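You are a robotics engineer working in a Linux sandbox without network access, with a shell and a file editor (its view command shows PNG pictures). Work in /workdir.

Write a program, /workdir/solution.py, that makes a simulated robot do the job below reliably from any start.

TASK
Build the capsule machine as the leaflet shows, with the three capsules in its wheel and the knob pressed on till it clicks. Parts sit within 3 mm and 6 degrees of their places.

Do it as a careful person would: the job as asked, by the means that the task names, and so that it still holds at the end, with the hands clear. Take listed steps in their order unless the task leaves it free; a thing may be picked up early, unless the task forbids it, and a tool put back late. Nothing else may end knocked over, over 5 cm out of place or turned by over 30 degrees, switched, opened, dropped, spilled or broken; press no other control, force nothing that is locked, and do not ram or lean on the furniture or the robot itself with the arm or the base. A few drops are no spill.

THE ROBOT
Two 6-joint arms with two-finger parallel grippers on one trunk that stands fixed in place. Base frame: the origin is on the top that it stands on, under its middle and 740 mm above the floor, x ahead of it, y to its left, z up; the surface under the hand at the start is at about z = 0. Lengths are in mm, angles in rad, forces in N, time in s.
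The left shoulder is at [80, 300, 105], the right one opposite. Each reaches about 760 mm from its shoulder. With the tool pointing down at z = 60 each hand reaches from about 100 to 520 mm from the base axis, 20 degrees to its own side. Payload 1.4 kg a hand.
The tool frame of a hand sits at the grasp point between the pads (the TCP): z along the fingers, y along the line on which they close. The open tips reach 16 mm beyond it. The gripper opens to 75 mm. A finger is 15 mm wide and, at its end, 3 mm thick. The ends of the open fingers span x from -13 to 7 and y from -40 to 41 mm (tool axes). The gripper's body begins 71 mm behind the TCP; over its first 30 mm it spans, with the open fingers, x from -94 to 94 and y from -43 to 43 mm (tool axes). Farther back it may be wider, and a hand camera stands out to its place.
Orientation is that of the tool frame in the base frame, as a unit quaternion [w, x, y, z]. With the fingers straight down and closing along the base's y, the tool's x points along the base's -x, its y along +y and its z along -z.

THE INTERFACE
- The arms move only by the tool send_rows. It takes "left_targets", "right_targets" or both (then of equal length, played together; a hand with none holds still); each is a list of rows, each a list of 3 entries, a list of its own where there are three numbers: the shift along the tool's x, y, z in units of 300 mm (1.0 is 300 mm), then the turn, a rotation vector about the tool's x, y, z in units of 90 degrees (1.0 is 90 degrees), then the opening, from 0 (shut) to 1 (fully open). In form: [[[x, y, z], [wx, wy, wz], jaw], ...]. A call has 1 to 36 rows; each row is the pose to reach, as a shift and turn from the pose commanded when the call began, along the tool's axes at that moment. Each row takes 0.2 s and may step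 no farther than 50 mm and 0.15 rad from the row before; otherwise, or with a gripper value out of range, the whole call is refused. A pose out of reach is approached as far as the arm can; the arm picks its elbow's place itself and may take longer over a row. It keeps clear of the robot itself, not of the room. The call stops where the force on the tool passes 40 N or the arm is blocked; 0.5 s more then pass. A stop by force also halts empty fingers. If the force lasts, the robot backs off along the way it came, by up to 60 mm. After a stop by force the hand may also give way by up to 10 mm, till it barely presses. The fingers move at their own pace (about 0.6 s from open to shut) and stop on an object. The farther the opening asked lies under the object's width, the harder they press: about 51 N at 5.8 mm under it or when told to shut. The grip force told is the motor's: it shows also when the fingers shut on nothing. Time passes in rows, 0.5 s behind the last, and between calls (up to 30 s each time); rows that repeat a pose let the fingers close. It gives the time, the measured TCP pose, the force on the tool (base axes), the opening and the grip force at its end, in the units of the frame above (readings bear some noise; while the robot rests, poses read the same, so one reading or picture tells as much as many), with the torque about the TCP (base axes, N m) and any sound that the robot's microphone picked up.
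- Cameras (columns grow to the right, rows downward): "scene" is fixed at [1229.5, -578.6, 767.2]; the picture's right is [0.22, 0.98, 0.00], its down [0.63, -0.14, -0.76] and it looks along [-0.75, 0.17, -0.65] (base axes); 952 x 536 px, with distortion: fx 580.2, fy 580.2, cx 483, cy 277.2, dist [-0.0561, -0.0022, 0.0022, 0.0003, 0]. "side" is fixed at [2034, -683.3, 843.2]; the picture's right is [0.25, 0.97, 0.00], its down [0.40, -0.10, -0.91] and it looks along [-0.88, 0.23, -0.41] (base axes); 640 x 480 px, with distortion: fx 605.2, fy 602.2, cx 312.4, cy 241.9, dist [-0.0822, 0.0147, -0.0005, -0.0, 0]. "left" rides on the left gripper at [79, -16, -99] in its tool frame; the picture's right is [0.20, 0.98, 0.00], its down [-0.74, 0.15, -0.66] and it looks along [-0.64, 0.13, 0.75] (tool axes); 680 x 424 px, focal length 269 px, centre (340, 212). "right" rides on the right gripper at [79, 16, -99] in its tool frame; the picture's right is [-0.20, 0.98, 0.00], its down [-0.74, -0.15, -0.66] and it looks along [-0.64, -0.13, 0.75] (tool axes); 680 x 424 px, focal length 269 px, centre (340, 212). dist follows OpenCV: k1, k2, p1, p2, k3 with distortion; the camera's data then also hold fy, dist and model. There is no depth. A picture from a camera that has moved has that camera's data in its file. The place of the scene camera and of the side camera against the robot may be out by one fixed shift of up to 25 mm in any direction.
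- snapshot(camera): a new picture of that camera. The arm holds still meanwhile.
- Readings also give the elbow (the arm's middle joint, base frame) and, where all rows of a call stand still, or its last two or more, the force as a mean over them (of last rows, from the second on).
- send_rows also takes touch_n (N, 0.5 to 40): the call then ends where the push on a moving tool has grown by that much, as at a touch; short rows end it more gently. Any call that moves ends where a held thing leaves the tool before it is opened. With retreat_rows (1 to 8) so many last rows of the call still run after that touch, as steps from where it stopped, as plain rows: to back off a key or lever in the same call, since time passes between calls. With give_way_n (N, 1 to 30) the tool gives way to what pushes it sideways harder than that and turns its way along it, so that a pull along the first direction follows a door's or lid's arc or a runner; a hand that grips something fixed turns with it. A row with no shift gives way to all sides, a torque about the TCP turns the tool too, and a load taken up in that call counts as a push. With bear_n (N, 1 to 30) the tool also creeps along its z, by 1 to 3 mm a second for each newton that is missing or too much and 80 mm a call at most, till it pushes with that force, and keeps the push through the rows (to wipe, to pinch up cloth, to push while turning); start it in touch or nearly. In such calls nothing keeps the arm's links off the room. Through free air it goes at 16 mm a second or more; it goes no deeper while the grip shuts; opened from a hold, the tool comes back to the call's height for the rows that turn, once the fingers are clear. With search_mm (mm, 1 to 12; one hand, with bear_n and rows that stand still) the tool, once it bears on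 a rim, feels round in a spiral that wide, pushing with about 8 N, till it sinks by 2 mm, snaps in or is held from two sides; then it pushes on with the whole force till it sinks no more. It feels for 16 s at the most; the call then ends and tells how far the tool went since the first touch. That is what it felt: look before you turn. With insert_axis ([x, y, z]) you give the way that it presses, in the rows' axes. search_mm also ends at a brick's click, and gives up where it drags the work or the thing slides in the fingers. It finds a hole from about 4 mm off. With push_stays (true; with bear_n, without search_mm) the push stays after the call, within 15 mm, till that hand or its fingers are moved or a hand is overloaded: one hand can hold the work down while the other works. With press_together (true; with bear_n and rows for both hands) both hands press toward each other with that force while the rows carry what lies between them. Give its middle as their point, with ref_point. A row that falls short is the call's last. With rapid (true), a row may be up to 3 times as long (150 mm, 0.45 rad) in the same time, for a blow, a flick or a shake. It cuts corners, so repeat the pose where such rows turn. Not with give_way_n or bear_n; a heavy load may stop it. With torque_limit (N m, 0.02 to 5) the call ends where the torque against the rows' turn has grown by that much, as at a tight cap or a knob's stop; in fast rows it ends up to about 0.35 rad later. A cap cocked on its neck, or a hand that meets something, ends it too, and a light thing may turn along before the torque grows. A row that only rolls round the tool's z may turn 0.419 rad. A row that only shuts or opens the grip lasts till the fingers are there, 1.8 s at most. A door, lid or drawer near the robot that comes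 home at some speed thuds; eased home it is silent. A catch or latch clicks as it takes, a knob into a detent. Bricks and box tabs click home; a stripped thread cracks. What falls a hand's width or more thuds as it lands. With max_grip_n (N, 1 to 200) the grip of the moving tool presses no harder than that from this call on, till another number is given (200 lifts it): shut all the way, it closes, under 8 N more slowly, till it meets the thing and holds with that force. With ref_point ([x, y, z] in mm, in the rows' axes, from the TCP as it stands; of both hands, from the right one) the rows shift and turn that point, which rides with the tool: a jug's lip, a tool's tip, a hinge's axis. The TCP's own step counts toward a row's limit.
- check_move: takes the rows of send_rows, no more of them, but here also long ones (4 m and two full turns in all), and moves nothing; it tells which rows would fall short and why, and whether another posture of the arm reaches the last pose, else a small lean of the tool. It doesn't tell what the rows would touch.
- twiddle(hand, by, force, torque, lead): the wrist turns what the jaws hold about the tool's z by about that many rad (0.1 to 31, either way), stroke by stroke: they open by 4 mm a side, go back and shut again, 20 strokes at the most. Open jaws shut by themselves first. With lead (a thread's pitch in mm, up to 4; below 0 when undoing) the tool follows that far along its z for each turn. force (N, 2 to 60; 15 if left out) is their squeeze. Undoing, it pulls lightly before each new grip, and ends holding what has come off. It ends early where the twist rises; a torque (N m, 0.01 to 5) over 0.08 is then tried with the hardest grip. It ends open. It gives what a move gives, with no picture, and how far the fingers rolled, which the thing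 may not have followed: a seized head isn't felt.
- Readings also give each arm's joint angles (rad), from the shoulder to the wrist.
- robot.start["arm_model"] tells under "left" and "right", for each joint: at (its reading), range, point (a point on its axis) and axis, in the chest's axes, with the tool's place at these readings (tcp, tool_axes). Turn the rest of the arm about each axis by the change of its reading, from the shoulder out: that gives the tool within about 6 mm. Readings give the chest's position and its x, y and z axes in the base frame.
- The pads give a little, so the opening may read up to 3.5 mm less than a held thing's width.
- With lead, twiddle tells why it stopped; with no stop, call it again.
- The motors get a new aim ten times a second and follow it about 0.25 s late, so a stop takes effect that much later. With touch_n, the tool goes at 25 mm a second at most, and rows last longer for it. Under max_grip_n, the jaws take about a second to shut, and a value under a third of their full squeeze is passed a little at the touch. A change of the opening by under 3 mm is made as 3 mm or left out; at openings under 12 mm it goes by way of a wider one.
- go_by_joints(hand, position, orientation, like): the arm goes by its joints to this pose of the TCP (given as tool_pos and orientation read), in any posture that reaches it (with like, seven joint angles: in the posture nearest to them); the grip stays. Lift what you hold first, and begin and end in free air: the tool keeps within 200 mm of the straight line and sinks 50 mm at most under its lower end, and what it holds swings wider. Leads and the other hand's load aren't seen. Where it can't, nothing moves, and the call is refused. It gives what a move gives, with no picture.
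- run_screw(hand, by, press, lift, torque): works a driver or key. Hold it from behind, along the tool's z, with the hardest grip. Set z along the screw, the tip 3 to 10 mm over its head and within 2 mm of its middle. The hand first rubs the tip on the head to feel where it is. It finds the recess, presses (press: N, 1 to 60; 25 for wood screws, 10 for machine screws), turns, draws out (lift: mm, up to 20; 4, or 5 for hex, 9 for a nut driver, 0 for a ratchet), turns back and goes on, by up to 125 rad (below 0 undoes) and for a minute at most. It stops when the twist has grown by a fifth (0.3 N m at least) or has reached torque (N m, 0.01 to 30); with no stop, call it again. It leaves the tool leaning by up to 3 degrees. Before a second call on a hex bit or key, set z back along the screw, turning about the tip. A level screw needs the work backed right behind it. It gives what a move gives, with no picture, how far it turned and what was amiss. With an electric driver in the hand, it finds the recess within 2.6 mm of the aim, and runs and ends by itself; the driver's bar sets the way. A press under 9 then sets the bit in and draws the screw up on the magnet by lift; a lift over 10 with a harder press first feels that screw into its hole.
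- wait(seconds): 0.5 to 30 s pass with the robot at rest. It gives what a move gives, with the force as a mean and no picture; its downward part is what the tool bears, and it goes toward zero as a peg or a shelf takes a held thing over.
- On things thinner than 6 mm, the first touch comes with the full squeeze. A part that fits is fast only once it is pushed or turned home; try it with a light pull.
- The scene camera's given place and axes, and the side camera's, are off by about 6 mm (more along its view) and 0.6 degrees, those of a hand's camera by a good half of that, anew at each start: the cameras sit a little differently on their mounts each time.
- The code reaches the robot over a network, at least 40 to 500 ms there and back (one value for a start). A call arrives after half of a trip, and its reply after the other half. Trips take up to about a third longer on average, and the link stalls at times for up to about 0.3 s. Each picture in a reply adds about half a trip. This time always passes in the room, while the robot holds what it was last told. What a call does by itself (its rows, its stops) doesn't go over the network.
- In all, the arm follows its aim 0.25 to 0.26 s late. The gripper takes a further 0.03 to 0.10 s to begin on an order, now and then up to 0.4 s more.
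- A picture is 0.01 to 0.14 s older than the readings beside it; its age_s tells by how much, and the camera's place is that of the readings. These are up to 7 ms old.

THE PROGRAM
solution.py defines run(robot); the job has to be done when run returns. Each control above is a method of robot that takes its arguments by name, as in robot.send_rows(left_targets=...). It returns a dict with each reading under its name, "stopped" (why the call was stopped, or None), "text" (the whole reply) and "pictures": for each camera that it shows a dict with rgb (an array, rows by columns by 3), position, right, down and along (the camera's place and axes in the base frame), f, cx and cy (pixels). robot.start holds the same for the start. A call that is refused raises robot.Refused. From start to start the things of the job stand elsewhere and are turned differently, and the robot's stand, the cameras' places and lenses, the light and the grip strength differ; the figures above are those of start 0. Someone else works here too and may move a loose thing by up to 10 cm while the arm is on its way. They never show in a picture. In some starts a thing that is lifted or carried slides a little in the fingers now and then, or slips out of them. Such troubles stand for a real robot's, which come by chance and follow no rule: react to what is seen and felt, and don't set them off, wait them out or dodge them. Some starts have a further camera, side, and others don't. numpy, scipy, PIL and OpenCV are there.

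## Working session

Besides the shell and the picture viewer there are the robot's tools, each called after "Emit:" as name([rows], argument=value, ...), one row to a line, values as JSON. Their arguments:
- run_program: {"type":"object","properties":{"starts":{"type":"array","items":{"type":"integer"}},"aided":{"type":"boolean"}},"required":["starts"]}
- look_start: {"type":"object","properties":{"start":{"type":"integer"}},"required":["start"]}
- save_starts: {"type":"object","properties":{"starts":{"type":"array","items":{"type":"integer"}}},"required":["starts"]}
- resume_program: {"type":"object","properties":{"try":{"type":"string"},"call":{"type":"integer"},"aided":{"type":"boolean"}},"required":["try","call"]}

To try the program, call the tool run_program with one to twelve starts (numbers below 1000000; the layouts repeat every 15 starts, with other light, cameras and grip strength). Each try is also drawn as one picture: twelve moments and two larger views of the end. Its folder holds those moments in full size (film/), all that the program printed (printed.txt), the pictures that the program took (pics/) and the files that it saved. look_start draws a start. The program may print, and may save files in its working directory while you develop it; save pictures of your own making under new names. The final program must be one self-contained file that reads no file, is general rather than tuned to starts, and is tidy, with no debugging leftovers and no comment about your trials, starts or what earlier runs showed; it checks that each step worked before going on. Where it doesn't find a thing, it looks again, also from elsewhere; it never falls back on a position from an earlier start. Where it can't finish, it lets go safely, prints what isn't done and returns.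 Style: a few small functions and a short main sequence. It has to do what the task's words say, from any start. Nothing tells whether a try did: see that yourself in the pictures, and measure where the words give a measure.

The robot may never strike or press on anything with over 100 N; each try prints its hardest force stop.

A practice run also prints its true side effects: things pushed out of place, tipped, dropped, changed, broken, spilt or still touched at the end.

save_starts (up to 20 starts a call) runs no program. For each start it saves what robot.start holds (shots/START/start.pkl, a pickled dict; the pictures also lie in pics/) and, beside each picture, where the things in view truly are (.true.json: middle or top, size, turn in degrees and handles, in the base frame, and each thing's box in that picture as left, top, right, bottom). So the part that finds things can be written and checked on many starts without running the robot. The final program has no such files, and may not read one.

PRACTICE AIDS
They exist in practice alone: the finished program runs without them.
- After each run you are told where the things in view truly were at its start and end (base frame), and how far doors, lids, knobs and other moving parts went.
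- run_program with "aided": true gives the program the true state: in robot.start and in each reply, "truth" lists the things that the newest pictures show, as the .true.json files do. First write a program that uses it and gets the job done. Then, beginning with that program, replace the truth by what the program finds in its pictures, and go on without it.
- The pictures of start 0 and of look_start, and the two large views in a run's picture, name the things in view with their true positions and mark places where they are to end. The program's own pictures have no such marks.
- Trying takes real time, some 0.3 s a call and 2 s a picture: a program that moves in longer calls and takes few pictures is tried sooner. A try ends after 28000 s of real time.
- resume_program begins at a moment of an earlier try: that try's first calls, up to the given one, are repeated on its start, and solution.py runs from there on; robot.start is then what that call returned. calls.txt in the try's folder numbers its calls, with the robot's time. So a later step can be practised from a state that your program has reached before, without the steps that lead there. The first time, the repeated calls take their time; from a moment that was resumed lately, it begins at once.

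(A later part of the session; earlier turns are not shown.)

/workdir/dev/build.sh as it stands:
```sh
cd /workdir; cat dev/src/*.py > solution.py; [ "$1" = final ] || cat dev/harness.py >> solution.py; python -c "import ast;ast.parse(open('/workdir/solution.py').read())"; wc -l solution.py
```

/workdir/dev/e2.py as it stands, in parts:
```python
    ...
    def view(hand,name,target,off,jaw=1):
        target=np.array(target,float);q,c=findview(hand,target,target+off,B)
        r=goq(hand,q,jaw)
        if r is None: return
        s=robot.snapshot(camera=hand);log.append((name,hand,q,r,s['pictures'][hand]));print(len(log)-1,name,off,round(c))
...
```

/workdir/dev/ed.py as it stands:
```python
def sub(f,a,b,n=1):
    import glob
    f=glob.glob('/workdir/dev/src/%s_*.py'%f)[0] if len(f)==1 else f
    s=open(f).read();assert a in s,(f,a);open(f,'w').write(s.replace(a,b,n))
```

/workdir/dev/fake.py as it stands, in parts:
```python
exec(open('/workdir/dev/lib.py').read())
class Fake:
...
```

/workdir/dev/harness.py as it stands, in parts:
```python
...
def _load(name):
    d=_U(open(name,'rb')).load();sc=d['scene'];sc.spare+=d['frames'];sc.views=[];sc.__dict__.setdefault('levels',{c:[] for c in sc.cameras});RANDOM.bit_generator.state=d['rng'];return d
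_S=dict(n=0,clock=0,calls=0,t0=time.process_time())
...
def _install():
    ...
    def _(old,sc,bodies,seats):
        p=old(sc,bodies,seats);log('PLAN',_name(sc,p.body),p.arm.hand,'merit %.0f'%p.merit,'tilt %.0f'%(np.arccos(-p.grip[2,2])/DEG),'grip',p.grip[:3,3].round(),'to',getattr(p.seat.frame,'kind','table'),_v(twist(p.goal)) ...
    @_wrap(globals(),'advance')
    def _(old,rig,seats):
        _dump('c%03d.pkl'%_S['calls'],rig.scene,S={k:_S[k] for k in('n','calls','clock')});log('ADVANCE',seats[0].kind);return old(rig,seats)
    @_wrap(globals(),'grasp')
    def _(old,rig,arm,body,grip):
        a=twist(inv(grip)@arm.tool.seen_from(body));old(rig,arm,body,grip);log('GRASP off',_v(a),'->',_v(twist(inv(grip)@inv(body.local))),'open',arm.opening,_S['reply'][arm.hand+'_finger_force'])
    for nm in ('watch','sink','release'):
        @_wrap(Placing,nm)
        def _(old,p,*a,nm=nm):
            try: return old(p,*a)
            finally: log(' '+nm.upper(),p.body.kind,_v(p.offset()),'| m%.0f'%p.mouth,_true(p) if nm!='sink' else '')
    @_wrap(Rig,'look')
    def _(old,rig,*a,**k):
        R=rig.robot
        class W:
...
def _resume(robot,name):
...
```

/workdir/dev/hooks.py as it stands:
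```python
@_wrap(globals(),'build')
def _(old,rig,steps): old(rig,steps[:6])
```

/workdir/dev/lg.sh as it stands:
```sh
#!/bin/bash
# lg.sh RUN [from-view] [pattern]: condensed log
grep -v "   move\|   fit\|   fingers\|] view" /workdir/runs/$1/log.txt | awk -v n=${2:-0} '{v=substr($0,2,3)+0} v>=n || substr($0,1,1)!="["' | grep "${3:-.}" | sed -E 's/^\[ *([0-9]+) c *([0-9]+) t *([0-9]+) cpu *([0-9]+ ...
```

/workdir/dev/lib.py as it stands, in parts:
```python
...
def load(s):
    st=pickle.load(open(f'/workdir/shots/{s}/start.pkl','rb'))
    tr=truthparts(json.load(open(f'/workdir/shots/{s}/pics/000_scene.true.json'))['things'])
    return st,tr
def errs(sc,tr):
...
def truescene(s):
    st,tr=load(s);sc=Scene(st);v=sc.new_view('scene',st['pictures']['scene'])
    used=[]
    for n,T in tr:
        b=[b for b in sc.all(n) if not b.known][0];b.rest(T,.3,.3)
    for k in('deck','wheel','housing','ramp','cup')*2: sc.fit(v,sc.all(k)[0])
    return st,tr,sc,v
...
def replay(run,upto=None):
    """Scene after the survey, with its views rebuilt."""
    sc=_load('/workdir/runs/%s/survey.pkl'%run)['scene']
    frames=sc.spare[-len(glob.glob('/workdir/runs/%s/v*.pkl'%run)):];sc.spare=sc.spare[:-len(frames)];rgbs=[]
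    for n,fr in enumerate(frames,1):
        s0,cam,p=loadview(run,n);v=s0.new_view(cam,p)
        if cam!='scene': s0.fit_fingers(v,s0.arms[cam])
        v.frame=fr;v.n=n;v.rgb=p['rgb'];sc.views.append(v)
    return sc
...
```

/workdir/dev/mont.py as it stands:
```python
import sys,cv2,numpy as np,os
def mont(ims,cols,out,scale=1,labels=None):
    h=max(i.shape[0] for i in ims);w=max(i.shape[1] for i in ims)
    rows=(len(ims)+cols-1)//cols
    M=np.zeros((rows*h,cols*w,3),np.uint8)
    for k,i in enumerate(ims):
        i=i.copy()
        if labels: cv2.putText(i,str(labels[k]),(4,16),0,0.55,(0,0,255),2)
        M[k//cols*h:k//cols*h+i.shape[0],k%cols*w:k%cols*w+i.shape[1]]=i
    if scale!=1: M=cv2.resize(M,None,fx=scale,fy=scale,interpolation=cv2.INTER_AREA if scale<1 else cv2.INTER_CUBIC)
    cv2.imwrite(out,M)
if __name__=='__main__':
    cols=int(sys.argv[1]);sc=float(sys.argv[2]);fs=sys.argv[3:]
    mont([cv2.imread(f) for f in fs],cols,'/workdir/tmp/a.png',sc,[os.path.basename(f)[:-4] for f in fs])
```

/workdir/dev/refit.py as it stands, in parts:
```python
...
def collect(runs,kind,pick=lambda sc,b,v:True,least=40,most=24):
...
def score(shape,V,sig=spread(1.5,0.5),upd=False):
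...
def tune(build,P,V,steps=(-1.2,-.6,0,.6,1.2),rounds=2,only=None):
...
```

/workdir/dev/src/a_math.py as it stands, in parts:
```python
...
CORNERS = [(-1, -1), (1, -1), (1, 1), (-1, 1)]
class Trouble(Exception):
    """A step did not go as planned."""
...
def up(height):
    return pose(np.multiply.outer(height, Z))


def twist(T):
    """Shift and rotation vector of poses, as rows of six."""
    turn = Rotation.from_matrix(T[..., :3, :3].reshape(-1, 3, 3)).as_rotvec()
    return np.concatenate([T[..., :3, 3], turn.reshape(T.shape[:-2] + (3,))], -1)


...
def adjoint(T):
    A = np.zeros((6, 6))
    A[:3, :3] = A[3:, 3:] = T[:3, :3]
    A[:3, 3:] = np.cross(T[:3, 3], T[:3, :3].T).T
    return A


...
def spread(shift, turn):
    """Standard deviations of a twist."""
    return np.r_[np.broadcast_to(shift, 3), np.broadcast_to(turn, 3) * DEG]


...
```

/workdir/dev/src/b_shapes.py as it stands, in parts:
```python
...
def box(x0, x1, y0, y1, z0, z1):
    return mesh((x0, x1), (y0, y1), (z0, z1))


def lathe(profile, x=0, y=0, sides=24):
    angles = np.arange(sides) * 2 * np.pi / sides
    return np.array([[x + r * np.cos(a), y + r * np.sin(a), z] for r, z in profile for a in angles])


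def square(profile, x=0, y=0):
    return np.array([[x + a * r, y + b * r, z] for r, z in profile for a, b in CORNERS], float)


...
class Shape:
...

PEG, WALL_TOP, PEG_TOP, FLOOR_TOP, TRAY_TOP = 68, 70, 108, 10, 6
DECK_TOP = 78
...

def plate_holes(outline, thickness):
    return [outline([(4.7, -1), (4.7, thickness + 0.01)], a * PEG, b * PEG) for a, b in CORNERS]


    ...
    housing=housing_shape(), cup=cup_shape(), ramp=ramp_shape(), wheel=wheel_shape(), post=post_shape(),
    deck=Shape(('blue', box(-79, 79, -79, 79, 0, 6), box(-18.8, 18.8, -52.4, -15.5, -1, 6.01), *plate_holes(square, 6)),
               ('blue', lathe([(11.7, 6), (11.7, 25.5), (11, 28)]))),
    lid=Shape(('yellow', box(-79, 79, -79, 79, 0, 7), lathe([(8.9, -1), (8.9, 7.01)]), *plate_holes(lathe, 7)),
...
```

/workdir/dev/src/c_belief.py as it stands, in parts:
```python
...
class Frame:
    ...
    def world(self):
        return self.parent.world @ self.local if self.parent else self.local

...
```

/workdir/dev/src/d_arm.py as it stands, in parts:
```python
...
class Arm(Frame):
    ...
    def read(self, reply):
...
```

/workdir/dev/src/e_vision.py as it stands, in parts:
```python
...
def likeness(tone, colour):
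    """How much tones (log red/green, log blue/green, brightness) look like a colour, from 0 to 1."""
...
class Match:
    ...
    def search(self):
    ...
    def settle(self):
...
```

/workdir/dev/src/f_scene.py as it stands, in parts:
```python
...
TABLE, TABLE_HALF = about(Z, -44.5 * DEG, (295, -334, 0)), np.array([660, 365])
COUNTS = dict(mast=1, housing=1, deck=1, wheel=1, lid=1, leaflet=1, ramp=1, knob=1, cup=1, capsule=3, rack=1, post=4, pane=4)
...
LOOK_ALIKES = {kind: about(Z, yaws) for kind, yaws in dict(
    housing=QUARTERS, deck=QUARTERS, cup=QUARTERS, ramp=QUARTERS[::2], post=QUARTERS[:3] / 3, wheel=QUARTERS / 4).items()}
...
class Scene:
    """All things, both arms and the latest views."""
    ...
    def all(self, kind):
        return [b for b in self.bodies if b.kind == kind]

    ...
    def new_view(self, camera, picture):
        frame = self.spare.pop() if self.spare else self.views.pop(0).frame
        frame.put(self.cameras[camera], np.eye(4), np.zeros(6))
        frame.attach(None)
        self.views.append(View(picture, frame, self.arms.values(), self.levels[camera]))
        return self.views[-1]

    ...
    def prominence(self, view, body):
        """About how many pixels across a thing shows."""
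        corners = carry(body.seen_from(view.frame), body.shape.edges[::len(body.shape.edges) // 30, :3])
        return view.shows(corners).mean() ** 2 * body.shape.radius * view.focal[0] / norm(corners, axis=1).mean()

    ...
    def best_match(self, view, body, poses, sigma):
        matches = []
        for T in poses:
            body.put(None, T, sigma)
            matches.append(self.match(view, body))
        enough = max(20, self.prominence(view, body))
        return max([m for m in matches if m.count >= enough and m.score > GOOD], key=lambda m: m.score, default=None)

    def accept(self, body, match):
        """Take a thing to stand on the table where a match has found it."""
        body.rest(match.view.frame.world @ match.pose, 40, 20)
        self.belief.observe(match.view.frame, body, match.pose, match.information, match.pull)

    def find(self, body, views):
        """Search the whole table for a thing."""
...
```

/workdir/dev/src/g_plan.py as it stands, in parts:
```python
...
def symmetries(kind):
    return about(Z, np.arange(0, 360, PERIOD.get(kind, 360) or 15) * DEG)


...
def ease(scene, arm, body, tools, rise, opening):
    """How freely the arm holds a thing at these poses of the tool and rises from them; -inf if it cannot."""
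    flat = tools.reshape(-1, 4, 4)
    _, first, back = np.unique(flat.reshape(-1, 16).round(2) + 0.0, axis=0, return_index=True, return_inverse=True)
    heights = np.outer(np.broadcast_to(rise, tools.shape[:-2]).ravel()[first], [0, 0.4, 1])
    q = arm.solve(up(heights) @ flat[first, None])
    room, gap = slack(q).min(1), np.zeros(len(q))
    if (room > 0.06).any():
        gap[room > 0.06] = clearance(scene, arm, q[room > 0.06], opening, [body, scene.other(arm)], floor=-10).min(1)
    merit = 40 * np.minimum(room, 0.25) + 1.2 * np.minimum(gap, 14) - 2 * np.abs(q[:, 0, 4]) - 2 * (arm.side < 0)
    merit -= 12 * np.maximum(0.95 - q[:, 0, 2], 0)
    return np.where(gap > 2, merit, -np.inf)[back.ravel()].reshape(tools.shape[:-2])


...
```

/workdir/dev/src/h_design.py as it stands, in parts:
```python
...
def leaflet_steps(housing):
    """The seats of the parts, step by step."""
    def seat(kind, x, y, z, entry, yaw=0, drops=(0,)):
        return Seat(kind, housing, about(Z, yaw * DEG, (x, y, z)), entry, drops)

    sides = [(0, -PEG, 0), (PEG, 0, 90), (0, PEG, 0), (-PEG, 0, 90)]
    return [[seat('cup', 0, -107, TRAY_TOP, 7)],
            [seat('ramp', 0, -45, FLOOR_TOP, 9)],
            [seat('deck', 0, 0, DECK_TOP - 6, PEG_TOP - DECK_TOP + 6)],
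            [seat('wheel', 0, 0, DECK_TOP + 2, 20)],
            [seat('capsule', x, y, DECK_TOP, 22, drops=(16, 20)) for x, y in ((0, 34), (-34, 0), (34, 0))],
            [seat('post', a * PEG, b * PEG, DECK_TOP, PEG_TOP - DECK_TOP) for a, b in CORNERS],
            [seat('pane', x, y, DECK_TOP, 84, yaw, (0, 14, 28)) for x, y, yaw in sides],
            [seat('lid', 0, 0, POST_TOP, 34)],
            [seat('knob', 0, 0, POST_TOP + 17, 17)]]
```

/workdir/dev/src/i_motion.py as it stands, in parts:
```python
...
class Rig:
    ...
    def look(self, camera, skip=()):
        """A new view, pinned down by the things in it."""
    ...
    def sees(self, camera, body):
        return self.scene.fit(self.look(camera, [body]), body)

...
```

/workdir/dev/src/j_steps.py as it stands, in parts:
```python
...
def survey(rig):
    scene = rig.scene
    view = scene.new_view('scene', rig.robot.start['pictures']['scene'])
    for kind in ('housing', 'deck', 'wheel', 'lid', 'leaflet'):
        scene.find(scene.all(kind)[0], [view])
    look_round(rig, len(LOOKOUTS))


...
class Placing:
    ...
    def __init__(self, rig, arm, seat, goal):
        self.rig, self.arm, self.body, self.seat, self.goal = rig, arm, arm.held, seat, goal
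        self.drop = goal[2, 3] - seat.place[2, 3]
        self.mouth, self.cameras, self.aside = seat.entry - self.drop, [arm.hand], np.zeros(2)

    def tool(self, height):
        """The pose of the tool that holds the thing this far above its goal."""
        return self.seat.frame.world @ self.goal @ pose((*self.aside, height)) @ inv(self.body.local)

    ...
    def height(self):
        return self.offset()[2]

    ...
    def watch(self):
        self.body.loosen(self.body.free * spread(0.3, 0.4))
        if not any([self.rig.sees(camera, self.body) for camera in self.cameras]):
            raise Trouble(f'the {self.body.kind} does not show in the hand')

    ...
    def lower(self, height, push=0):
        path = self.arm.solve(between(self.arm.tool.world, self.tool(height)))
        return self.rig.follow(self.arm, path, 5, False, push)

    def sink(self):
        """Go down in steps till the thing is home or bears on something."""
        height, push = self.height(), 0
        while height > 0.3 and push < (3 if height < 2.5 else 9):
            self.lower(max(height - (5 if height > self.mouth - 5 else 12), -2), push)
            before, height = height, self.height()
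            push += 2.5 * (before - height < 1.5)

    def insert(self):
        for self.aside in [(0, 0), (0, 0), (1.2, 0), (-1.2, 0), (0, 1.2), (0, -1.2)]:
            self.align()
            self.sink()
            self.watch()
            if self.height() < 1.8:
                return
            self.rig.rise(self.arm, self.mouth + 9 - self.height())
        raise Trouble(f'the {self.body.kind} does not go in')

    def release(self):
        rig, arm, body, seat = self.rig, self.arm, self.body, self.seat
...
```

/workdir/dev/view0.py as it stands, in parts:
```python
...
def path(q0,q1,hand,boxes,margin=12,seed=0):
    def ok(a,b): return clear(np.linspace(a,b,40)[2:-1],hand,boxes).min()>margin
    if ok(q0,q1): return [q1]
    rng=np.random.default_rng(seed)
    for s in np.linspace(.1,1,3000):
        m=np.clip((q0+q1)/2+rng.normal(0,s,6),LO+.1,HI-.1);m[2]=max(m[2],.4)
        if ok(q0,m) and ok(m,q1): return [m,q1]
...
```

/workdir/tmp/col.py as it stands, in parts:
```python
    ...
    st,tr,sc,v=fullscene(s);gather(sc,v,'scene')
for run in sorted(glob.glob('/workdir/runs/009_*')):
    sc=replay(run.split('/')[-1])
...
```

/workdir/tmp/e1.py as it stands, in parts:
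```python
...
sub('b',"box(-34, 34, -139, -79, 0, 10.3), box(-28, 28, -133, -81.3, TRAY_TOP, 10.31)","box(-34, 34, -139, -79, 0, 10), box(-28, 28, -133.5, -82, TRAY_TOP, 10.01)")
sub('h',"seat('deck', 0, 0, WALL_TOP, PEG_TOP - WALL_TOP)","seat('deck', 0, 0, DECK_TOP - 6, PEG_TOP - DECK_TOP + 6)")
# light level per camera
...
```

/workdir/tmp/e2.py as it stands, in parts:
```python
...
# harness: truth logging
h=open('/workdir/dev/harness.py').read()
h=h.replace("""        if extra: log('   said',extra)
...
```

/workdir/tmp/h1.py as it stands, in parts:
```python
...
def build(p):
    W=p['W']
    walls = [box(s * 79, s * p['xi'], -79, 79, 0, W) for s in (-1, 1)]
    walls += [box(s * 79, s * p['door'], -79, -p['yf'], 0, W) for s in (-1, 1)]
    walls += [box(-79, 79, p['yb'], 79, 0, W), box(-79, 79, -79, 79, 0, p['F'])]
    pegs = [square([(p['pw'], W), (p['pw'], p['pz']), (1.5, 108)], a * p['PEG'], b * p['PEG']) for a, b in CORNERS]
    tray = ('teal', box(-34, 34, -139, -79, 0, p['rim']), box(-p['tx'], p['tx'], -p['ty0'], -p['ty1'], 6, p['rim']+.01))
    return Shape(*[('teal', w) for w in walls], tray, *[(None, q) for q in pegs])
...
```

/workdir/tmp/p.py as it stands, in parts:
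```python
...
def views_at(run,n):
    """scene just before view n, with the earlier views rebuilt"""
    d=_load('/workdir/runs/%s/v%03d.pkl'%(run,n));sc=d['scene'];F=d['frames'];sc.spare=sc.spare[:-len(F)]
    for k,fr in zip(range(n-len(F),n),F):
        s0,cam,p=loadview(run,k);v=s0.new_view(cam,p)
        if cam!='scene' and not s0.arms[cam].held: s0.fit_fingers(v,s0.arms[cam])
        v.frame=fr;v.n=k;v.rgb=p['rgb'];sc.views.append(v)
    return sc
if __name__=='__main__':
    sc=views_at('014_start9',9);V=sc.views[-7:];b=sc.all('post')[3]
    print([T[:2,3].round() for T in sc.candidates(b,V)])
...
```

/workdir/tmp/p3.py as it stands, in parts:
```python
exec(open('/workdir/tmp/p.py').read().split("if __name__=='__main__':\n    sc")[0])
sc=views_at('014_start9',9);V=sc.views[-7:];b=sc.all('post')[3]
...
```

```bash
cd /workdir && cat > dev/sv.py <<'EOF'
"""sv.py part [kinds]: re-run the search on stored surveys"""
exec(open('/workdir/tmp/p.py').read().split("if __name__=='__main__':\n    sc")[0])
def survey_scene(run):
    if os.path.exists('/workdir/runs/%s/survey.pkl'%run): sc=replay(run);return sc,sc.views[-7:]
    C=sorted(glob.glob('/workdir/runs/%s/c*.pkl'%run));n=9 if not C else min(9,_load(C[0])['S']['n']+1)
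    sc=views_at(run,n);return sc,sc.views[-7:]
def truth_of(run):
    s=int(run.split('start')[1]);l=s%15
    return load(s if os.path.exists('/workdir/shots/%d'%s) else 33 if l==3 else l)[1]
RUNS=[r.split('/')[-1] for r in sorted(glob.glob('/workdir/runs/009_*')+glob.glob('/workdir/runs/01[04]_*'))]
if __name__=='__main__':
    if os.path.exists('/workdir/tmp/variant.py'): exec(open('/workdir/tmp/variant.py').read())
    kinds=sys.argv[2].split(',') if len(sys.argv)>2 else [k for k in COUNTS if k not in('mast','pane')]
    for run in (sys.argv[3:] or RUNS)[int(sys.argv[1])::2]:
        sc,V=survey_scene(run);tr=truth_of(run);t0=time.process_time()
        search(sc,V)
        for b in sc.bodies:
            if b.kind in kinds: b.found=False
        search(sc,V)
        E=errs(sc,tr)[0]
        print(run[2:],[b.kind for b in sc.bodies if not b.found],[(b.kind,round(e[0]),round(e[1])) for b,e in E.items() if e[0]>6 or abs(e[1])>7])
EOF
cp tmp/p.py dev/p.py; sed -i 's#/workdir/tmp/p.py#/workdir/dev/p.py#' dev/sv.py
cat > tmp/e5.py <<'EOF'
import sys;sys.path.insert(0,'/workdir/dev')
from ed import sub
sub('f',"""        image = (2 * likeness(view.tone, colour) - 1).astype(np.float32)
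""","""        tone = view.tone.copy()
        if colour == 'ivory':
            tone[..., 2] /= cv2.medianBlur(np.clip(100 * tone[..., 2], 60, 255).astype(np.uint8), 51) / 100
        image = (2 * likeness(tone, colour) - 1).astype(np.float32)
        if colour == 'ivory':
            image = cv2.dilate(image, np.ones((3, 3)))
""")
sub('e',"ivory=(0.19, 1.12)","ivory=(0.21, 1.1)")
EOF
(python dev/sv.py 0 post & python dev/sv.py 1 post; wait) 2>&1 | grep -v "\[\] \[\]"; python tmp/e5.py; echo after;  (python dev/sv.py 0 post & python dev/sv.py 1 post; wait) 2>&1 | grep -v "\[\] \[\]"
```

```text
Traceback (most recent call last):
  File "/workdir/dev/sv.py", line 16, in <module>
    search(sc,V)
    ~~~~~~^^^^^^
  File "/workdir/dev/src/j_steps.py", line 13, in search
    if not body.found and not scene.find(body, views):
                              ~~~~~~~~~~^^^^^^^^^^^^^
  File "/workdir/dev/src/f_scene.py", line 199, in find
    sigma = body.free * spread([reach, reach, 1.5], [0.4, 0.4, 8])
            ^^^^^^^^^
AttributeError: 'Body' object has no attribute 'free'
Traceback (most recent call last):
  File "/workdir/dev/sv.py", line 16, in <module>
    search(sc,V)
    ~~~~~~^^^^^^
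  File "/workdir/dev/src/j_steps.py", line 13, in search
    if not body.found and not scene.find(body, views):
                              ~~~~~~~~~~^^^^^^^^^^^^^
  File "/workdir/dev/src/f_scene.py", line 199, in find
    sigma = body.free * spread([reach, reach, 1.5], [0.4, 0.4, 8])
            ^^^^^^^^^
AttributeError: 'Body' object has no attribute 'free'
after
Traceback (most recent call last):
Traceback (most recent call last):
  File "/workdir/dev/sv.py", line 16, in <module>
    search(sc,V)
    ~~~~~~^^^^^^
  File "/workdir/dev/src/j_steps.py", line 13, in search
    if not body.found and not scene.find(body, views):
                              ~~~~~~~~~~^^^^^^^^^^^^^
  File "/workdir/dev/src/f_scene.py", line 204, in find
    sigma = body.free * spread([reach, reach, 1.5], [0.4, 0.4, 8])
            ^^^^^^^^^
AttributeError: 'Body' object has no attribute 'free'
  File "/workdir/dev/sv.py", line 16, in <module>
    search(sc,V)
    ~~~~~~^^^^^^
  File "/workdir/dev/src/j_steps.py", line 13, in search
    if not body.found and not scene.find(body, views):
                              ~~~~~~~~~~^^^^^^^^^^^^^
  File "/workdir/dev/src/f_scene.py", line 204, in find
    sigma = body.free * spread([reach, reach, 1.5], [0.4, 0.4, 8])
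            ^^^^^^^^^
AttributeError: 'Body' object has no attribute 'free'
```

```bash
cd /workdir && python - <<'EOF'
import sys;sys.path.insert(0,'/workdir/dev')
from ed import sub
sub('/workdir/dev/harness.py',"sc.views=[];sc.__dict__","sc.views=[];[b.__dict__.setdefault('free',np.array([1]*3+[b.kind!='capsule']*2+[b.kind not in('capsule','knob')])) for b in sc.bodies];sc.__dict__")
EOF
(python dev/sv.py 0 post & python dev/sv.py 1 post; wait) 2>&1 | grep -v "\[\] \[\]" | tail -14
```

```text
9_start1 [] [('post', 10, -39)]
9_start5 [] [('post', 1, 10), ('post', 6, -25)]
9_start0 [] [('post', 2, 13)]
0_start0 [] [('housing', 7, 0), ('deck', 14, -5), ('wheel', 7, 0), ('capsule', 9, 0), ('capsule', 7, 0), ('capsule', 8, 0), ('post', 5, 7), ('post', 4, 12), ('post', 7, -7), ('pane', 6, 0), ('pane', 6, 0)]
```

```bash
cd /workdir && cat > tmp/lf.py <<'EOF'
exec(open('/workdir/dev/lib.py').read())
_bm=Scene.best_match
def bm(sc,v,b,poses,sigma):
    r=_bm(sc,v,b,poses,sigma)
    if b.kind=='leaflet': L.append((twist(inv(TABLE)@poses[0])[[0,1,5]].round(1).tolist(),r and (round(r.quality,2),round(r.surprise,1),twist(inv(TABLE)@v.frame.world@r.pose)[[0,1,5]].round(1).tolist())))
    return r
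Scene.best_match=bm
for s in (12,13,12,13,1,2,5,7,8):
    L=[];st,tr=load(s);sc=Scene(st);v=sc.new_view('scene',st['pictures']['scene'])
    r=[k for k in ('housing','deck','wheel','lid','leaflet') if not sc.find(sc.all(k)[0],[v])]
    print(s,r,str(L[:2]).replace('np.float64',''))
EOF
python tmp/lf.py
```

```text
12 [] [([270.6, -151.9, -3.1], (np.float32(0.87), (2.5), [278.8, -136.9, 3.1]))]
13 [] [([315.4, -93.2, 3.0], (np.float32(0.89), (2.0), [318.1, -81.9, 3.1]))]
12 ['leaflet'] [([233.0, -288.1, -0.7], None), ([233.4, -288.1, -0.8], None)]
13 [] [([233.7, -113.3, -2.9], None), ([320.4, -87.2, 3.0], (np.float32(0.89), (2.0), [318.1, -81.7, 3.1]))]
1 [] [([260.4, -252.2, 0.9], None), ([259.4, -130.7, 3.1], (np.float32(0.86), (2.2), [256.6, -118.0, -3.1]))]
2 [] [([245.9, -93.6, 3.1], (np.float32(0.89), (2.6), [249.3, -86.0, 3.1]))]
5 ['housing'] [([216.6, -110.9, 3.1], (np.float32(0.89), (1.6), [214.9, -106.4, 3.1]))]
7 [] [([174.4, -118.1, -3.0], (np.float32(0.85), (2.2), [178.3, -109.6, -3.0]))]
8 [] [([154.2, -115.1, -3.1], (np.float32(0.87), (2.2), [154.5, -107.3, -3.1]))]
```

```bash
cd /workdir && cat > tmp/e6.py <<'EOF'
import sys;sys.path.insert(0,'/workdir/dev')
from ed import sub
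sub('j',"""    for kind in ('housing', 'deck', 'wheel', 'lid', 'leaflet'):
        scene.find(scene.all(kind)[0], [view])
""","""    for body in 3 * [scene.all(kind)[0] for kind in ('housing', 'deck', 'wheel', 'lid', 'leaflet')]:
        if not body.found:
            scene.find(body, [view])
""")
sub('f','''    def follow_up(self''','''    def review(self, view, body):
        """Fit a thing on the table afresh in a close view, in case it has shifted or was mistaken."""
        sigma = body.free * spread([5, 5, 0], [0, 0, 8])
        match = self.best_match(view, body, body.world @ LOOK_ALIKES.get(body.kind, up([0])), sigma)
        if match:
            self.accept(body, match)
        return bool(match)

    def follow_up(self''')
sub('f',"enough = max(20, self.prominence(view, body))","enough = np.clip(self.prominence(view, body), 20, 80)")
sub('j',"""    for level in (height - 14, min(height / 3, 14), 0):
        if not rig.sees(arm.hand, body):
            body.found = False
            raise Trouble(f'the {body.kind} is not where it was')
        if norm(twist(inv(planned) @ body.world) / spread(14, 12)) > 1:
            raise Trouble(f'the {body.kind} has moved')
        rig.settle(arm, up(level) @ body.world @ grip, 1.5 if level else 0.9)
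""","""    for k, level in enumerate((height - 14, min(height / 3, 14), 0)):
        check = rig.scene.fit if k or body.parent else rig.scene.review
        if not check(rig.look(arm.hand, [body]), body):
            body.found = False
            raise Trouble(f'the {body.kind} is not where it was')
        turns = symmetries(body.kind)
        body.turn(turns[norm(twist(inv(planned) @ body.world @ turns)[:, 3:], axis=1).argmin()])
        if norm(twist(inv(planned) @ body.world) * body.free / spread(14, 12)) > 1:
            raise Trouble(f'the {body.kind} has moved')
        rig.settle(arm, up(level) @ body.world @ grip, 2 if level else 1.2)
""")
sub('j',"rig.settle(arm, body.world @ grip, 1.2)\n    grasp","rig.settle(arm, body.world @ grip, 1.5)\n    grasp")
sub('c','''    def rest(self''','''    def turn(self, symmetry):
        """Go over to other axes in which the body looks the same."""
        A, cov = adjoint(inv(symmetry)), self.belief.cov
        self.local, cov[self.slot] = self.local @ symmetry, A @ cov[self.slot]
        cov[:, self.slot] = cov[:, self.slot] @ A.T

    def rest(self''')
EOF
python tmp/e6.py; cat > dev/hooks.py <<'EOF'
def dev_run(robot):
    rig,steps=_resume(robot,'014_start6/c909')
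    build(rig,steps[:4]+[steps[4][:2]]+steps[5:])
EOF
bash dev/build.sh; ls runs/014_start6/c*.pkl | tail -2
```

```text
1770 solution.py
runs/014_start6/c860.pkl
runs/014_start6/c909.pkl
```

Emit:
resume_program(try="014_start6", call=909, aided=true)

```text
start 6: the program ran to its end; ended at 2137 s after 477 calls; force stops 0; side effects: none; picture: runs/015_start6/film.png
truly, at the start (base frame, mm): machine housing middle [408.0, -230.0, 54.0], turned 140.0 degrees; capsule ramp middle [340.0, -41.0, 20.0], turned 151.0 degrees; catch cup middle [207.0, 82.0, 14.0], turned -138.0 degrees; deck plate middle [502.0, -441.0, 14.0], turned 133.0 degrees; dosing wheel middle [648.0, -659.0, 59.0], turned -91.0 degrees; prize capsule middle [729.0, -432.0, 15.0], turned 101.0 degrees; prize capsule middle [463.0, -568.0, 15.0], turned -141.0 degrees; prize capsule middle [549.0, -587.0, 15.0], turned -113.0 degrees; grooved post middle [261.0, -22.0, 47.0], turned 143.0 degrees; window pane middle [253.0, -92.0, 52.0], turned 140.0 degrees; grooved post middle [90.0, 13.0, 47.0], turned 133.0 degrees; window pane middle [221.0, -130.0, 52.0], turned 140.0 degrees; grooved post middle [35.0, -149.0, 47.0], turned 141.0 degrees; window pane middle [188.0, -169.0, 52.0], turned 140.0 degrees; grooved post middle [135.0, 46.0, 47.0], turned 120.0 degrees; window pane middle [156.0, -207.0, 52.0], turned 140.0 degrees
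truly, at the end (base frame, mm): machine housing middle [412.0, -229.0, 54.0], turned 139.0 degrees; capsule ramp middle [422.0, -219.0, 30.0], turned 139.0 degrees; catch cup middle [463.0, -171.0, 20.0], turned 139.0 degrees; deck plate middle [393.0, -251.0, 86.0], turned 139.0 degrees; dosing wheel middle [393.0, -251.0, 139.0], turned -50.0 degrees; prize capsule middle [729.0, -432.0, 15.0], turned 101.0 degrees; prize capsule middle [421.0, -274.0, 95.0], turned 38.0 degrees; prize capsule middle [362.0, -272.0, 95.0], turned -37.0 degrees; grooved post middle [489.0, -245.0, 127.0], turned 49.0 degrees; window pane middle [253.0, -92.0, 52.0], turned 140.0 degrees; grooved post middle [90.0, 13.0, 47.0], turned 133.0 degrees; window pane middle [221.0, -130.0, 52.0], turned 140.0 degrees; grooved post middle [297.0, -258.0, 127.0], turned 140.0 degrees; window pane middle [188.0, -169.0, 52.0], turned 140.0 degrees; grooved post middle [371.0, 31.0, 11.0], turned -115.0 degrees; window pane middle [156.0, -207.0, 52.0], turned 140.0 degrees
```

```bash
cd /workdir && dev/lg.sh 015_start6 0 "TROUBLE\|PLAN\|RELEASE\|GRASP\|Error\|said\|SINK" | head -60
```

```text
173,910 PLAN capsule1 right merit 28 tilt 24 grip [ 2. 3. 23.] to housing -34.0 0 98.0 0 0 60.0
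177,934 GRASP off -0.5 0.2 -0.8 0 0.1 0 -> 0 0.2 -0.1 -0.1 0 0.1 open 30.9 20.7
182,950 SINK capsule -0.5 -0.3 -2.6 -0.4 -0.2 -0.1 | m2 
186,958 RELEASE capsule -4.7 -0.5 -18.7 0 0 0 | m2 TRUE -4.4 -0.5 -21.0 yaw -146.0
187,959 PLAN capsule0 right merit 35 tilt 32 grip [-2. 4. 22.] to housing 0 34.0 98.0 0 0 -60.0
191,974 GRASP off -0.4 0.1 -0.2 -0.2 -0.1 0.1 -> -1.6 0.2 -0.5 -0.1 -0.4 0 open 29.1 19.1
196,998 SINK capsule 2.3 -2.5 4.4 -1.0 -0.6 0.3 | m2 
202,1017 SINK capsule -1.1 1.7 2.1 -0.2 -0.2 -0.4 | m2 
210,1038 SINK capsule 1.4 -1.9 3.0 -0.7 -0.4 0.4 | m2 
216,1056 SINK capsule 1.0 -0.9 2.1 -0.7 -0.5 -0.2 | m2 
220,1068 SINK capsule -0.5 -1.7 2.5 -0.9 -0.1 0 | m2 
226,1087 SINK capsule 0.7 -0.6 2.1 -0.4 -0.1 0.1 | m2 
228,1090 TROUBLE the capsule does not go in
229,1093 PLAN capsule0 right merit 39 tilt 33 grip [-1. 3. 22.] to housing 0 34.0 98.0 0 0 -60.0
235,1118 SINK capsule 0.1 -0.8 3.0 -0.4 -0.1 0 | m2 
241,1135 SINK capsule 0.1 0.1 -0.1 -0.1 -0.2 0 | m2 
249,1159 SINK capsule -0.2 7.7 -8.0 1.6 0.3 1.4 | m2 
253,1167 RELEASE capsule 3.0 9.5 -18.7 0 0 0 | m2 TRUE 3.7 8.9 -28.0 yaw -116.0
254,1168 PLAN post2 right merit 50 tilt 32 grip [ 0. 0. 66.] to housing 68.0 68.0 78.0 0 0 -90.0
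258,1186 GRASP off -0.4 0.7 -0.9 -0.5 0 0.5 -> -0.9 0.2 -0.5 -0.6 -0.1 0.5 open 21.3 51.3
263,1208 SINK post -0.6 -1.3 1.5 -0.3 0 0.1 | m30 
267,1216 RELEASE post -1.2 0.9 1.1 -0.1 0.7 1.8 | m30 TRUE 0.7 -0.2 2.0 yaw 1.0
268,1217 PLAN post3 right merit 45 tilt 24 grip [ 0. 0. 66.] to housing -68.0 -68.0 78.0 0 0 90.0
272,1244 GRASP off 0.3 0.1 0.6 -0.1 0.1 -0.1 -> -0.7 0 1.1 0.1 -0.1 -0.1 open 21.3 51.0
277,1267 SINK post 0 -0.6 3.2 0.1 0.6 -0.1 | m30 
283,1284 SINK post -0.7 -1.1 1.4 0 0.3 0.1 | m30 
287,1292 RELEASE post -0.1 -0.3 1.2 0 0.1 0.3 | m30 TRUE -0.4 0.6 2.0 yaw 0
288,1293 PLAN post0 right merit 48 tilt 24 grip [ 0. 0. 66.] to housing 68.0 -68.0 78.0 0 0 180.0
292,1314 GRASP off -0.5 -0.5 -0.5 0 0 0 -> 0.3 -0.1 -0.2 0.3 0.1 -0.1 open 21.3 51.2
293,1317 said ['heard: thud', 'stopped in row 12 (right hand): the held thing left the tool; the commanded pose is now the measured one']
293,1318 TROUBLE the right arm was stopped: stopped in row 12 (right hand): the held thing left the tool; the commanded pose is now the measured one
311,1379 PLAN post0 right merit 52 tilt 24 grip [ 0. 0. 66.] to housing 68.0 -68.0 78.0 0 0 -90.0
312,1386 TROUBLE the post is not where it was
```

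```bash
cd /workdir && L(){ awk -v a=$2 -v b=$3 '{v=substr($0,2,3)+0} v>=a && v<=b' runs/$1/log.txt | grep "${4:-.}" | sed -E 's/^\[[^]]*\] +//; s/ +/ /g; s/-0\.0/0/g' | cut -c1-130; }; L 015_start6 292 294 "move\|said" ; python dev/show.py 015_start6 2 1.0 197o 198o 286o 294:300,100,680,424o; python - <<'EOF'
exec(open('/workdir/dev/lib.py').read())
sc=_load('/workdir/runs/015_start6/v294.pkl')['scene'];print(sc.arms['right'].tool.world[:3,3])
EOF
```

```text
move r 45 to [141. 48. 111.] miss [ 0.5 -2.5 -1.9] [-0.2 -0.2 0.6 -0. -0.1 -0.2] F [-1. 1. -2.] open 21.3
said ['heard: thud', 'stopped in row 12 (right hand): the held thing left the tool; the commanded pose is now the measured one']
move r 40 to [309. -24. 277.] miss [ 0.9 -0. -0.1] [-0.1 -0.3 0.6 -0.7 0. -0.1] F [-3. -2. -3.] open 0.0
move l 40 to [ 479. -115. 174.] miss [2.6 1.9 9.9] [ 0.3 -0.6 -1.2 1.5 0. 0. ] F [ 0. -1. -2.] open 75.0
[309.01 -23.47 275.68]
```

View /workdir/tmp/a.png

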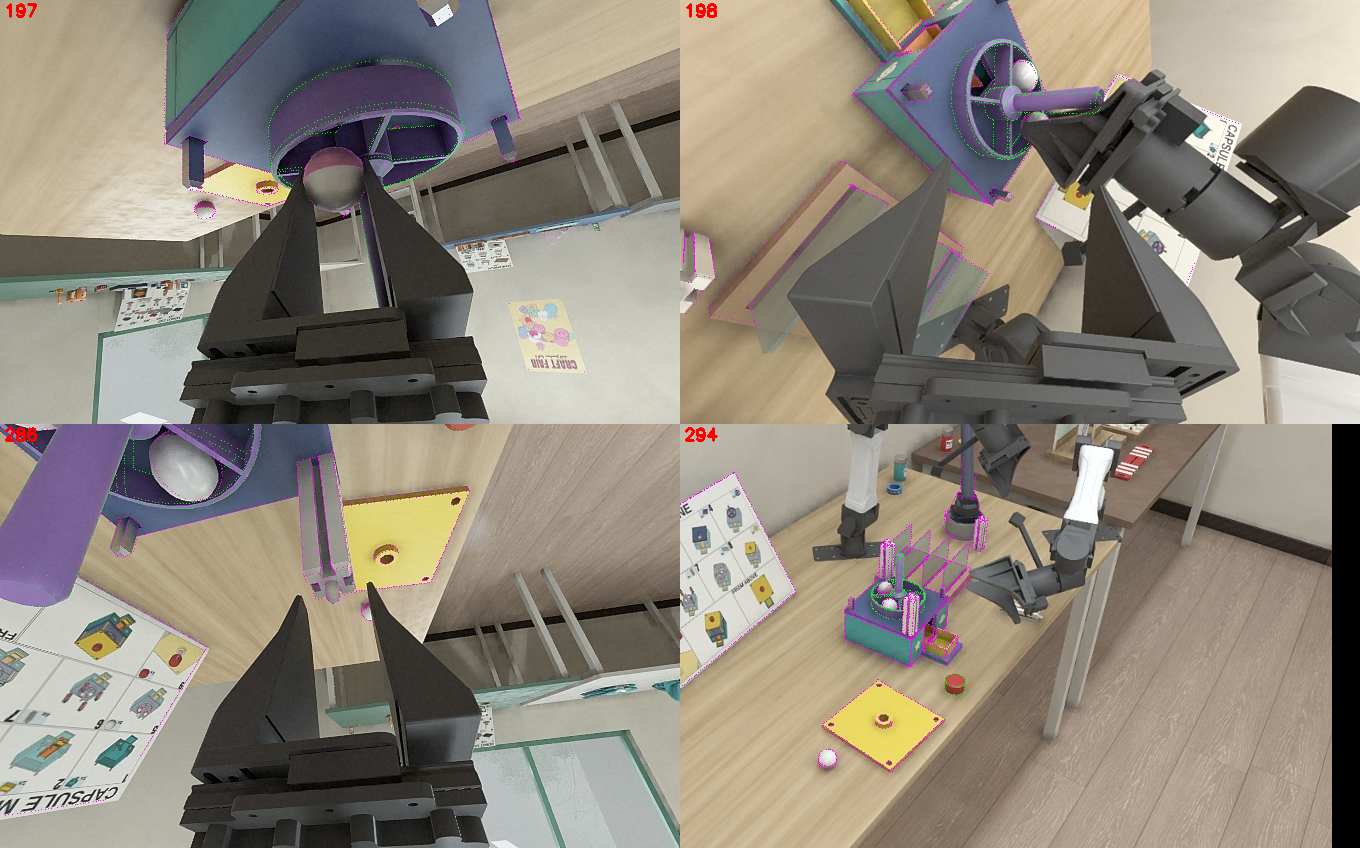

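```bash
cd /workdir && cat > tmp/h2.py <<'EOF'
exec(open('/workdir/dev/refit.py').read())
def build(p):
    t=p['t'];plate=square([(p['w'],0),(p['w'],t-max(p['c'],.05)),(p['w']-max(p['c'],.05),t)])
    return Shape(('blue', plate, box(-18.8, 18.8, -52.4, -15.5, -1, t+.01), *[square([(p['h'], -1), (p['h'], t + 0.01)], a * PEG, b * PEG) for a, b in CORNERS]),
               ('blue', lathe([(p['r'], t), (p['r'], 25.5), (p['r2'], 28)])))
V=collect([('010_start6',[56,57,58,59,60,61,62,63,64,66,68]),('014_start6',range(146,160)),('014_start0',[126,127,130,131,132]),('010_start9',range(3,9))],'deck',least=40,most=18)
for P in (dict(t=6,c=0,w=79,h=4.7,r=11.7,r2=11),dict(t=8,c=0,w=79,h=4.7,r=11.7,r2=11),dict(t=8,c=2,w=79,h=4.7,r=11.7,r2=11),dict(t=7,c=0,w=79,h=4.7,r=11.7,r2=11)): print(P,score(build(P),V))
EOF
python tmp/h2.py 2>&1 | tail; python dev/show.py 015_start6 2 3 198:150,20,220,160 286:60,0,300,160 014_start6 146:100,0,220,160 171:200,0,300,160
```

```text
33 views
{'t': 6, 'c': 0, 'w': 79, 'h': 4.7, 'r': 11.7, 'r2': 11} 1.6511078362175988
{'t': 8, 'c': 0, 'w': 79, 'h': 4.7, 'r': 11.7, 'r2': 11} 1.6342834905713532
{'t': 8, 'c': 2, 'w': 79, 'h': 4.7, 'r': 11.7, 'r2': 11} 1.176250369992299
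{'t': 7, 'c': 0, 'w': 79, 'h': 4.7, 'r': 11.7, 'r2': 11} 1.6573893621169729
```

View /workdir/tmp/a.png

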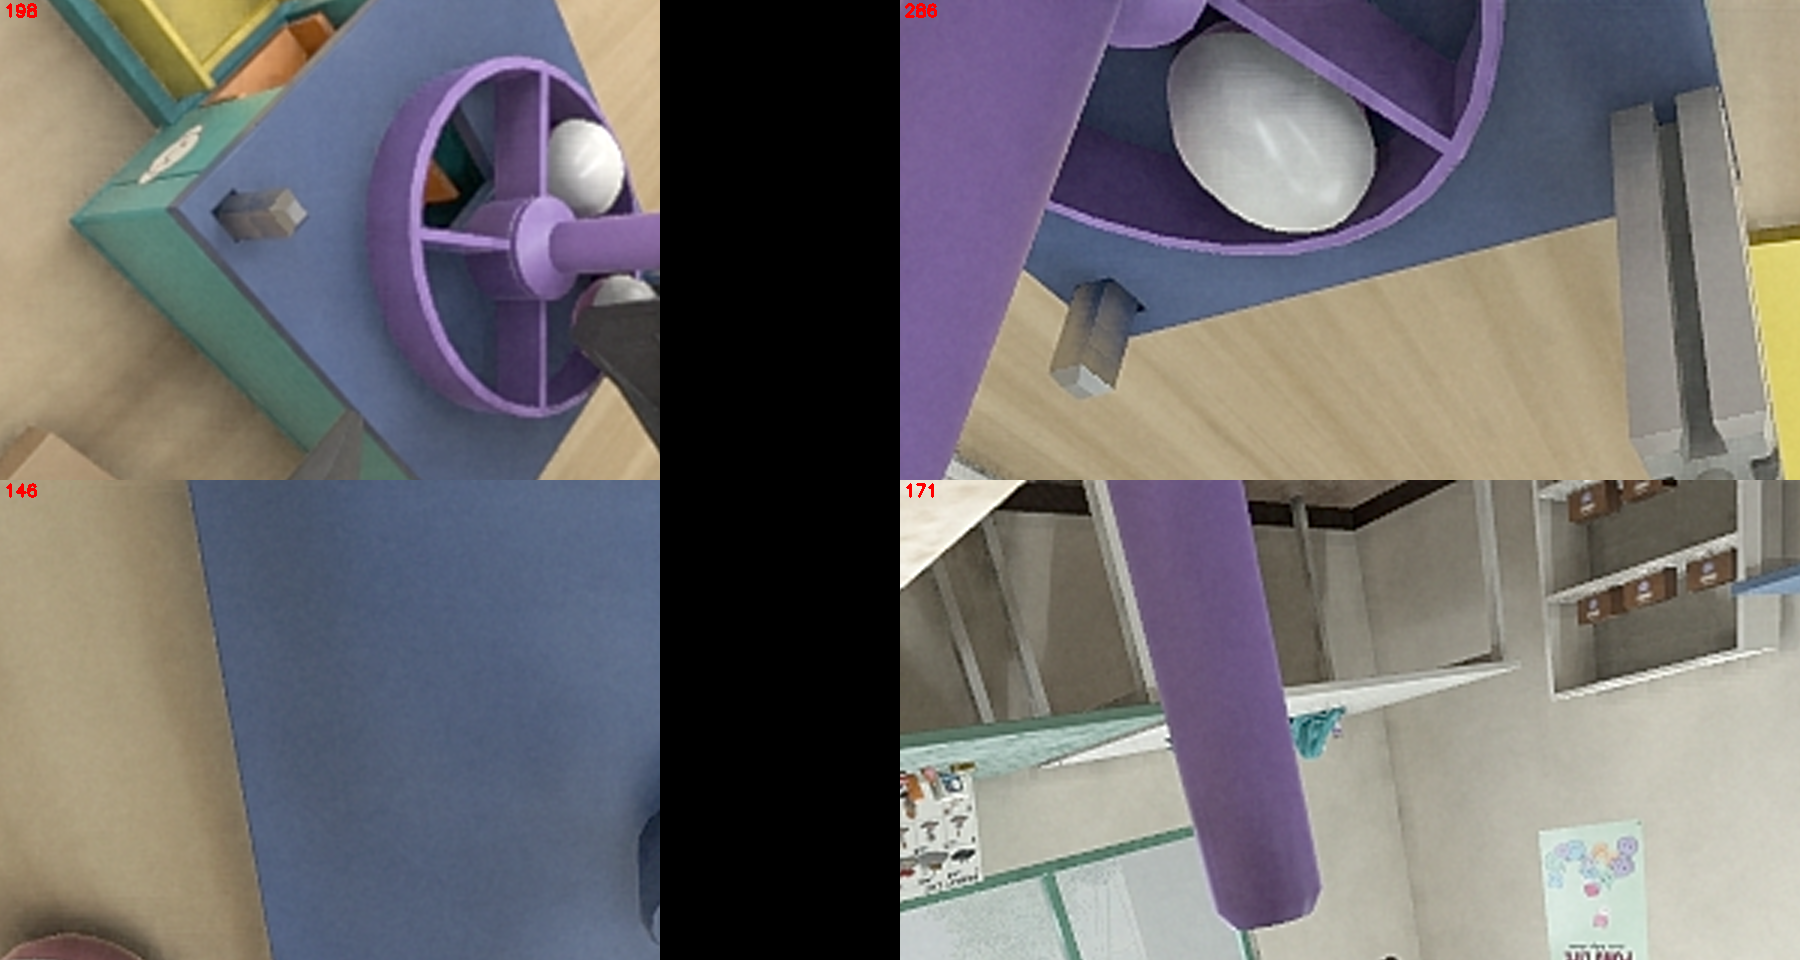

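```bash
cd /workdir && cat > tmp/h1.py <<'EOF'
exec(open('/workdir/dev/refit.py').read())
def build(p):
    W=p['W'];B=p['B']
    walls = [box(s * 79, s * 63.6, -79, 79, B, W) for s in (-1, 1)]
    walls += [box(s * 79, s * 26.2, -79, -71.3, B, W) for s in (-1, 1)]
    walls += [box(-79, 79, 71, 79, B, W), box(-79, 79, -79, 79, B, 10)]
    pegs = [square([(3.9, W), (3.9, p['pz']), (p['pt'], p['T'])], a * 68, b * 68) for a, b in CORNERS]
    tray = ('teal', box(-34, 34, -139, -79, B, p['rim']), box(-28, 28, -133.5, -82, 6, p['rim']+.01))
    return Shape(*[('teal', w) for w in walls], tray, *[(None, q) for q in pegs])
V=collect([('010_start6',list(range(2,62,2))+list(range(19,62,4))),('010_start9',range(2,40,2)),('014_start6',range(10,150,7)),('014_start0',range(10,120,9))],'housing',least=60,most=26)
for P in (dict(W=70,B=0,pz=102.7,pt=1.5,T=108,rim=10),dict(W=72,B=2,pz=104.7,pt=1.5,T=110,rim=12),dict(W=72,B=2,pz=104,pt=2.3,T=108,rim=12),dict(W=72,B=0,pz=104,pt=2.3,T=108,rim=11),dict(W=72,B=0,pz=104,pt=2.3,T=108,rim=12)):
    score(build(P),V,upd=True);print(P,score(build(P),V))
print(tune(build,dict(W=72,B=1,pz=104,pt=2.3,T=108,rim=11.5),V,rounds=1,only=['B','pz','pt','rim','W']))
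EOF
python tmp/h1.py 2>&1 | tail -12
```

```text
{'W': 70, 'B': 0, 'pz': 102.7, 'pt': 1.5, 'T': 108, 'rim': 10} 1.5059453580809374
{'W': 72, 'B': 2, 'pz': 104.7, 'pt': 1.5, 'T': 110, 'rim': 12} 1.5081709905735785
{'W': 72, 'B': 2, 'pz': 104, 'pt': 2.3, 'T': 108, 'rim': 12} 1.5043567313913675
{'W': 72, 'B': 0, 'pz': 104, 'pt': 2.3, 'T': 108, 'rim': 11} 1.4324294485509115
{'W': 72, 'B': 0, 'pz': 104, 'pt': 2.3, 'T': 108, 'rim': 12} 1.4437006764505678
B 2.2 [-79. -71. -44. -14.   0.]
pz 104.55 [-14.  -2.  -1.  -6.   0.]
pt 3.5 [-24. -35.  -9.   0.  -6.]
rim 11.55 [-12.  -5.  -5.   0. -12.]
W 71.71 [-24.   0.  -5. -24. -56.]
score 1.5149970652401992
{'W': np.float64(71.71), 'B': 2.2, 'pz': np.float64(104.55), 'pt': np.float64(3.5), 'T': 108, 'rim': np.float64(11.55)}
```

```bash
cd /workdir && cat > tmp/e7.py <<'EOF'
import sys;sys.path.insert(0,'/workdir/dev')
from ed import sub
s=open('/workdir/dev/src/b_shapes.py').read()
a=s.index("PEG, WALL_TOP");b=s.index("def plate_holes")
s=s[:a]+'''PEG, WALL_TOP, PEG_TOP, FLOOR_TOP, TRAY_TOP = 68, 72, 108, 10, 6
DECK_TOP = WALL_TOP + 8
POST_TOP = DECK_TOP + 84
SLOTS = (-75, -25, 25, 75)


def housing_shape():
    walls = [box(s * 79, s * 63.6, -79, 79, 2, WALL_TOP) for s in (-1, 1)]
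    walls += [box(s * 79, s * 26.2, -79, -71.3, 2, WALL_TOP) for s in (-1, 1)]
    walls += [box(-79, 79, 71, 79, 2, WALL_TOP), box(-79, 79, -79, 79, 2, FLOOR_TOP)]
    pegs = [square([(3.9, WALL_TOP), (3.9, 104.5), (2.4, PEG_TOP)], a * PEG, b * PEG) for a, b in CORNERS]
    tray = ('teal', box(-34, 34, -139, -79, 2, 11.8), box(-28, 28, -133.5, -82, TRAY_TOP, 11.81))
    return Shape(*[('teal', w) for w in walls], tray, *[(None, p) for p in pegs])


'''+s[b:]
s=s.replace("box(-79, 79, -79, 79, 0, 6), box(-18.8, 18.8, -52.4, -15.5, -1, 6.01), *plate_holes(square, 6))","box(-79, 79, -79, 79, 0, 8), box(-18.8, 18.8, -52.4, -15.5, -1, 8.01), *plate_holes(square, 8))").replace("lathe([(11.7, 6), (11.7, 25.5)","lathe([(11.7, 8), (11.7, 25.5)")
open('/workdir/dev/src/b_shapes.py','w').write(s)
sub('h',"DECK_TOP - 6, PEG_TOP - DECK_TOP + 6)","WALL_TOP, PEG_TOP - WALL_TOP)")
sub('h',"DECK_TOP + 2, 20)","DECK_TOP, 20)")
sub('h',"22, drops=(16, 20))","21, drops=(20, 30, 40))")
sub('h',"POST_TOP + 17, 17)","POST_TOP + 18, 16)")
sub('g',"merit -= 12 * np.maximum(0.95 - q[:, 0, 2], 0)","merit -= 12 * np.maximum(0.95 - q[:, 0, 2], 0) + 1.5 * np.maximum(8 - gap, 0)")
sub('j',"self.mouth, self.cameras, self.aside = seat.entry - self.drop,","self.mouth, self.cameras, self.aside = max(seat.entry - self.drop, 0),")
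sub('j',"while height > 0.3 and push","while height > (4 if self.drop else 0.3) and push")
sub('j',"""            self.sink()
            self.watch()
            if self.height() < 1.8:
                return
""","""            self.sink()
            self.watch()
            if self.body.kind == 'knob' and self.seat.entry > 10:
                if self.height() < self.mouth - 2 and self.press():
                    return
            elif self.height() < (7 if self.drop else 1.8):
                return
""")
sub('j',"""    def insert(self):""","""    def press(self):
        \"\"\"Push harder and harder; tell whether it clicked.\"\"\"
        for push in range(8, 36, 3):
            if 'click' in self.lower(max(self.height() - 1, -2), push):
                return True
        return False

    def insert(self):""")
sub('/workdir/dev/harness.py',"for nm in ('watch','sink','release'):","for nm in ('watch','sink','release','press'):")
EOF
python tmp/e7.py; cat > dev/hooks.py <<'EOF'
def dev_run(robot):
    rig,steps=_resume(robot,'015_start6/c1292')
    build(rig,steps[5:])
EOF
bash dev/build.sh; ls runs/015_start6/c*.pkl | tail -3; grep -n "^129[1-3] " runs/015_start6/calls.txt; head -2 runs/015_start6/calls.txt; tail -1 runs/015_start6/calls.txt; tail -3 runs/015_start6/log.txt | cut -c1-100
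```

```text
1780 solution.py
runs/015_start6/c1320.pkl
runs/015_start6/c909.pkl
runs/015_start6/c958.pkl
1291:1291 1874.8 s snapshot
1292:1292 1875.2 s snapshot
1293:1293 1875.6 s snapshot
1 0.9 s go_by_joints
2 1.7 s go_by_joints
1386 2137.2 s snapshot
<run_path>.Trouble: the post is not where it was

[312 c1386 t2137 cpu 76] END rss 281
```

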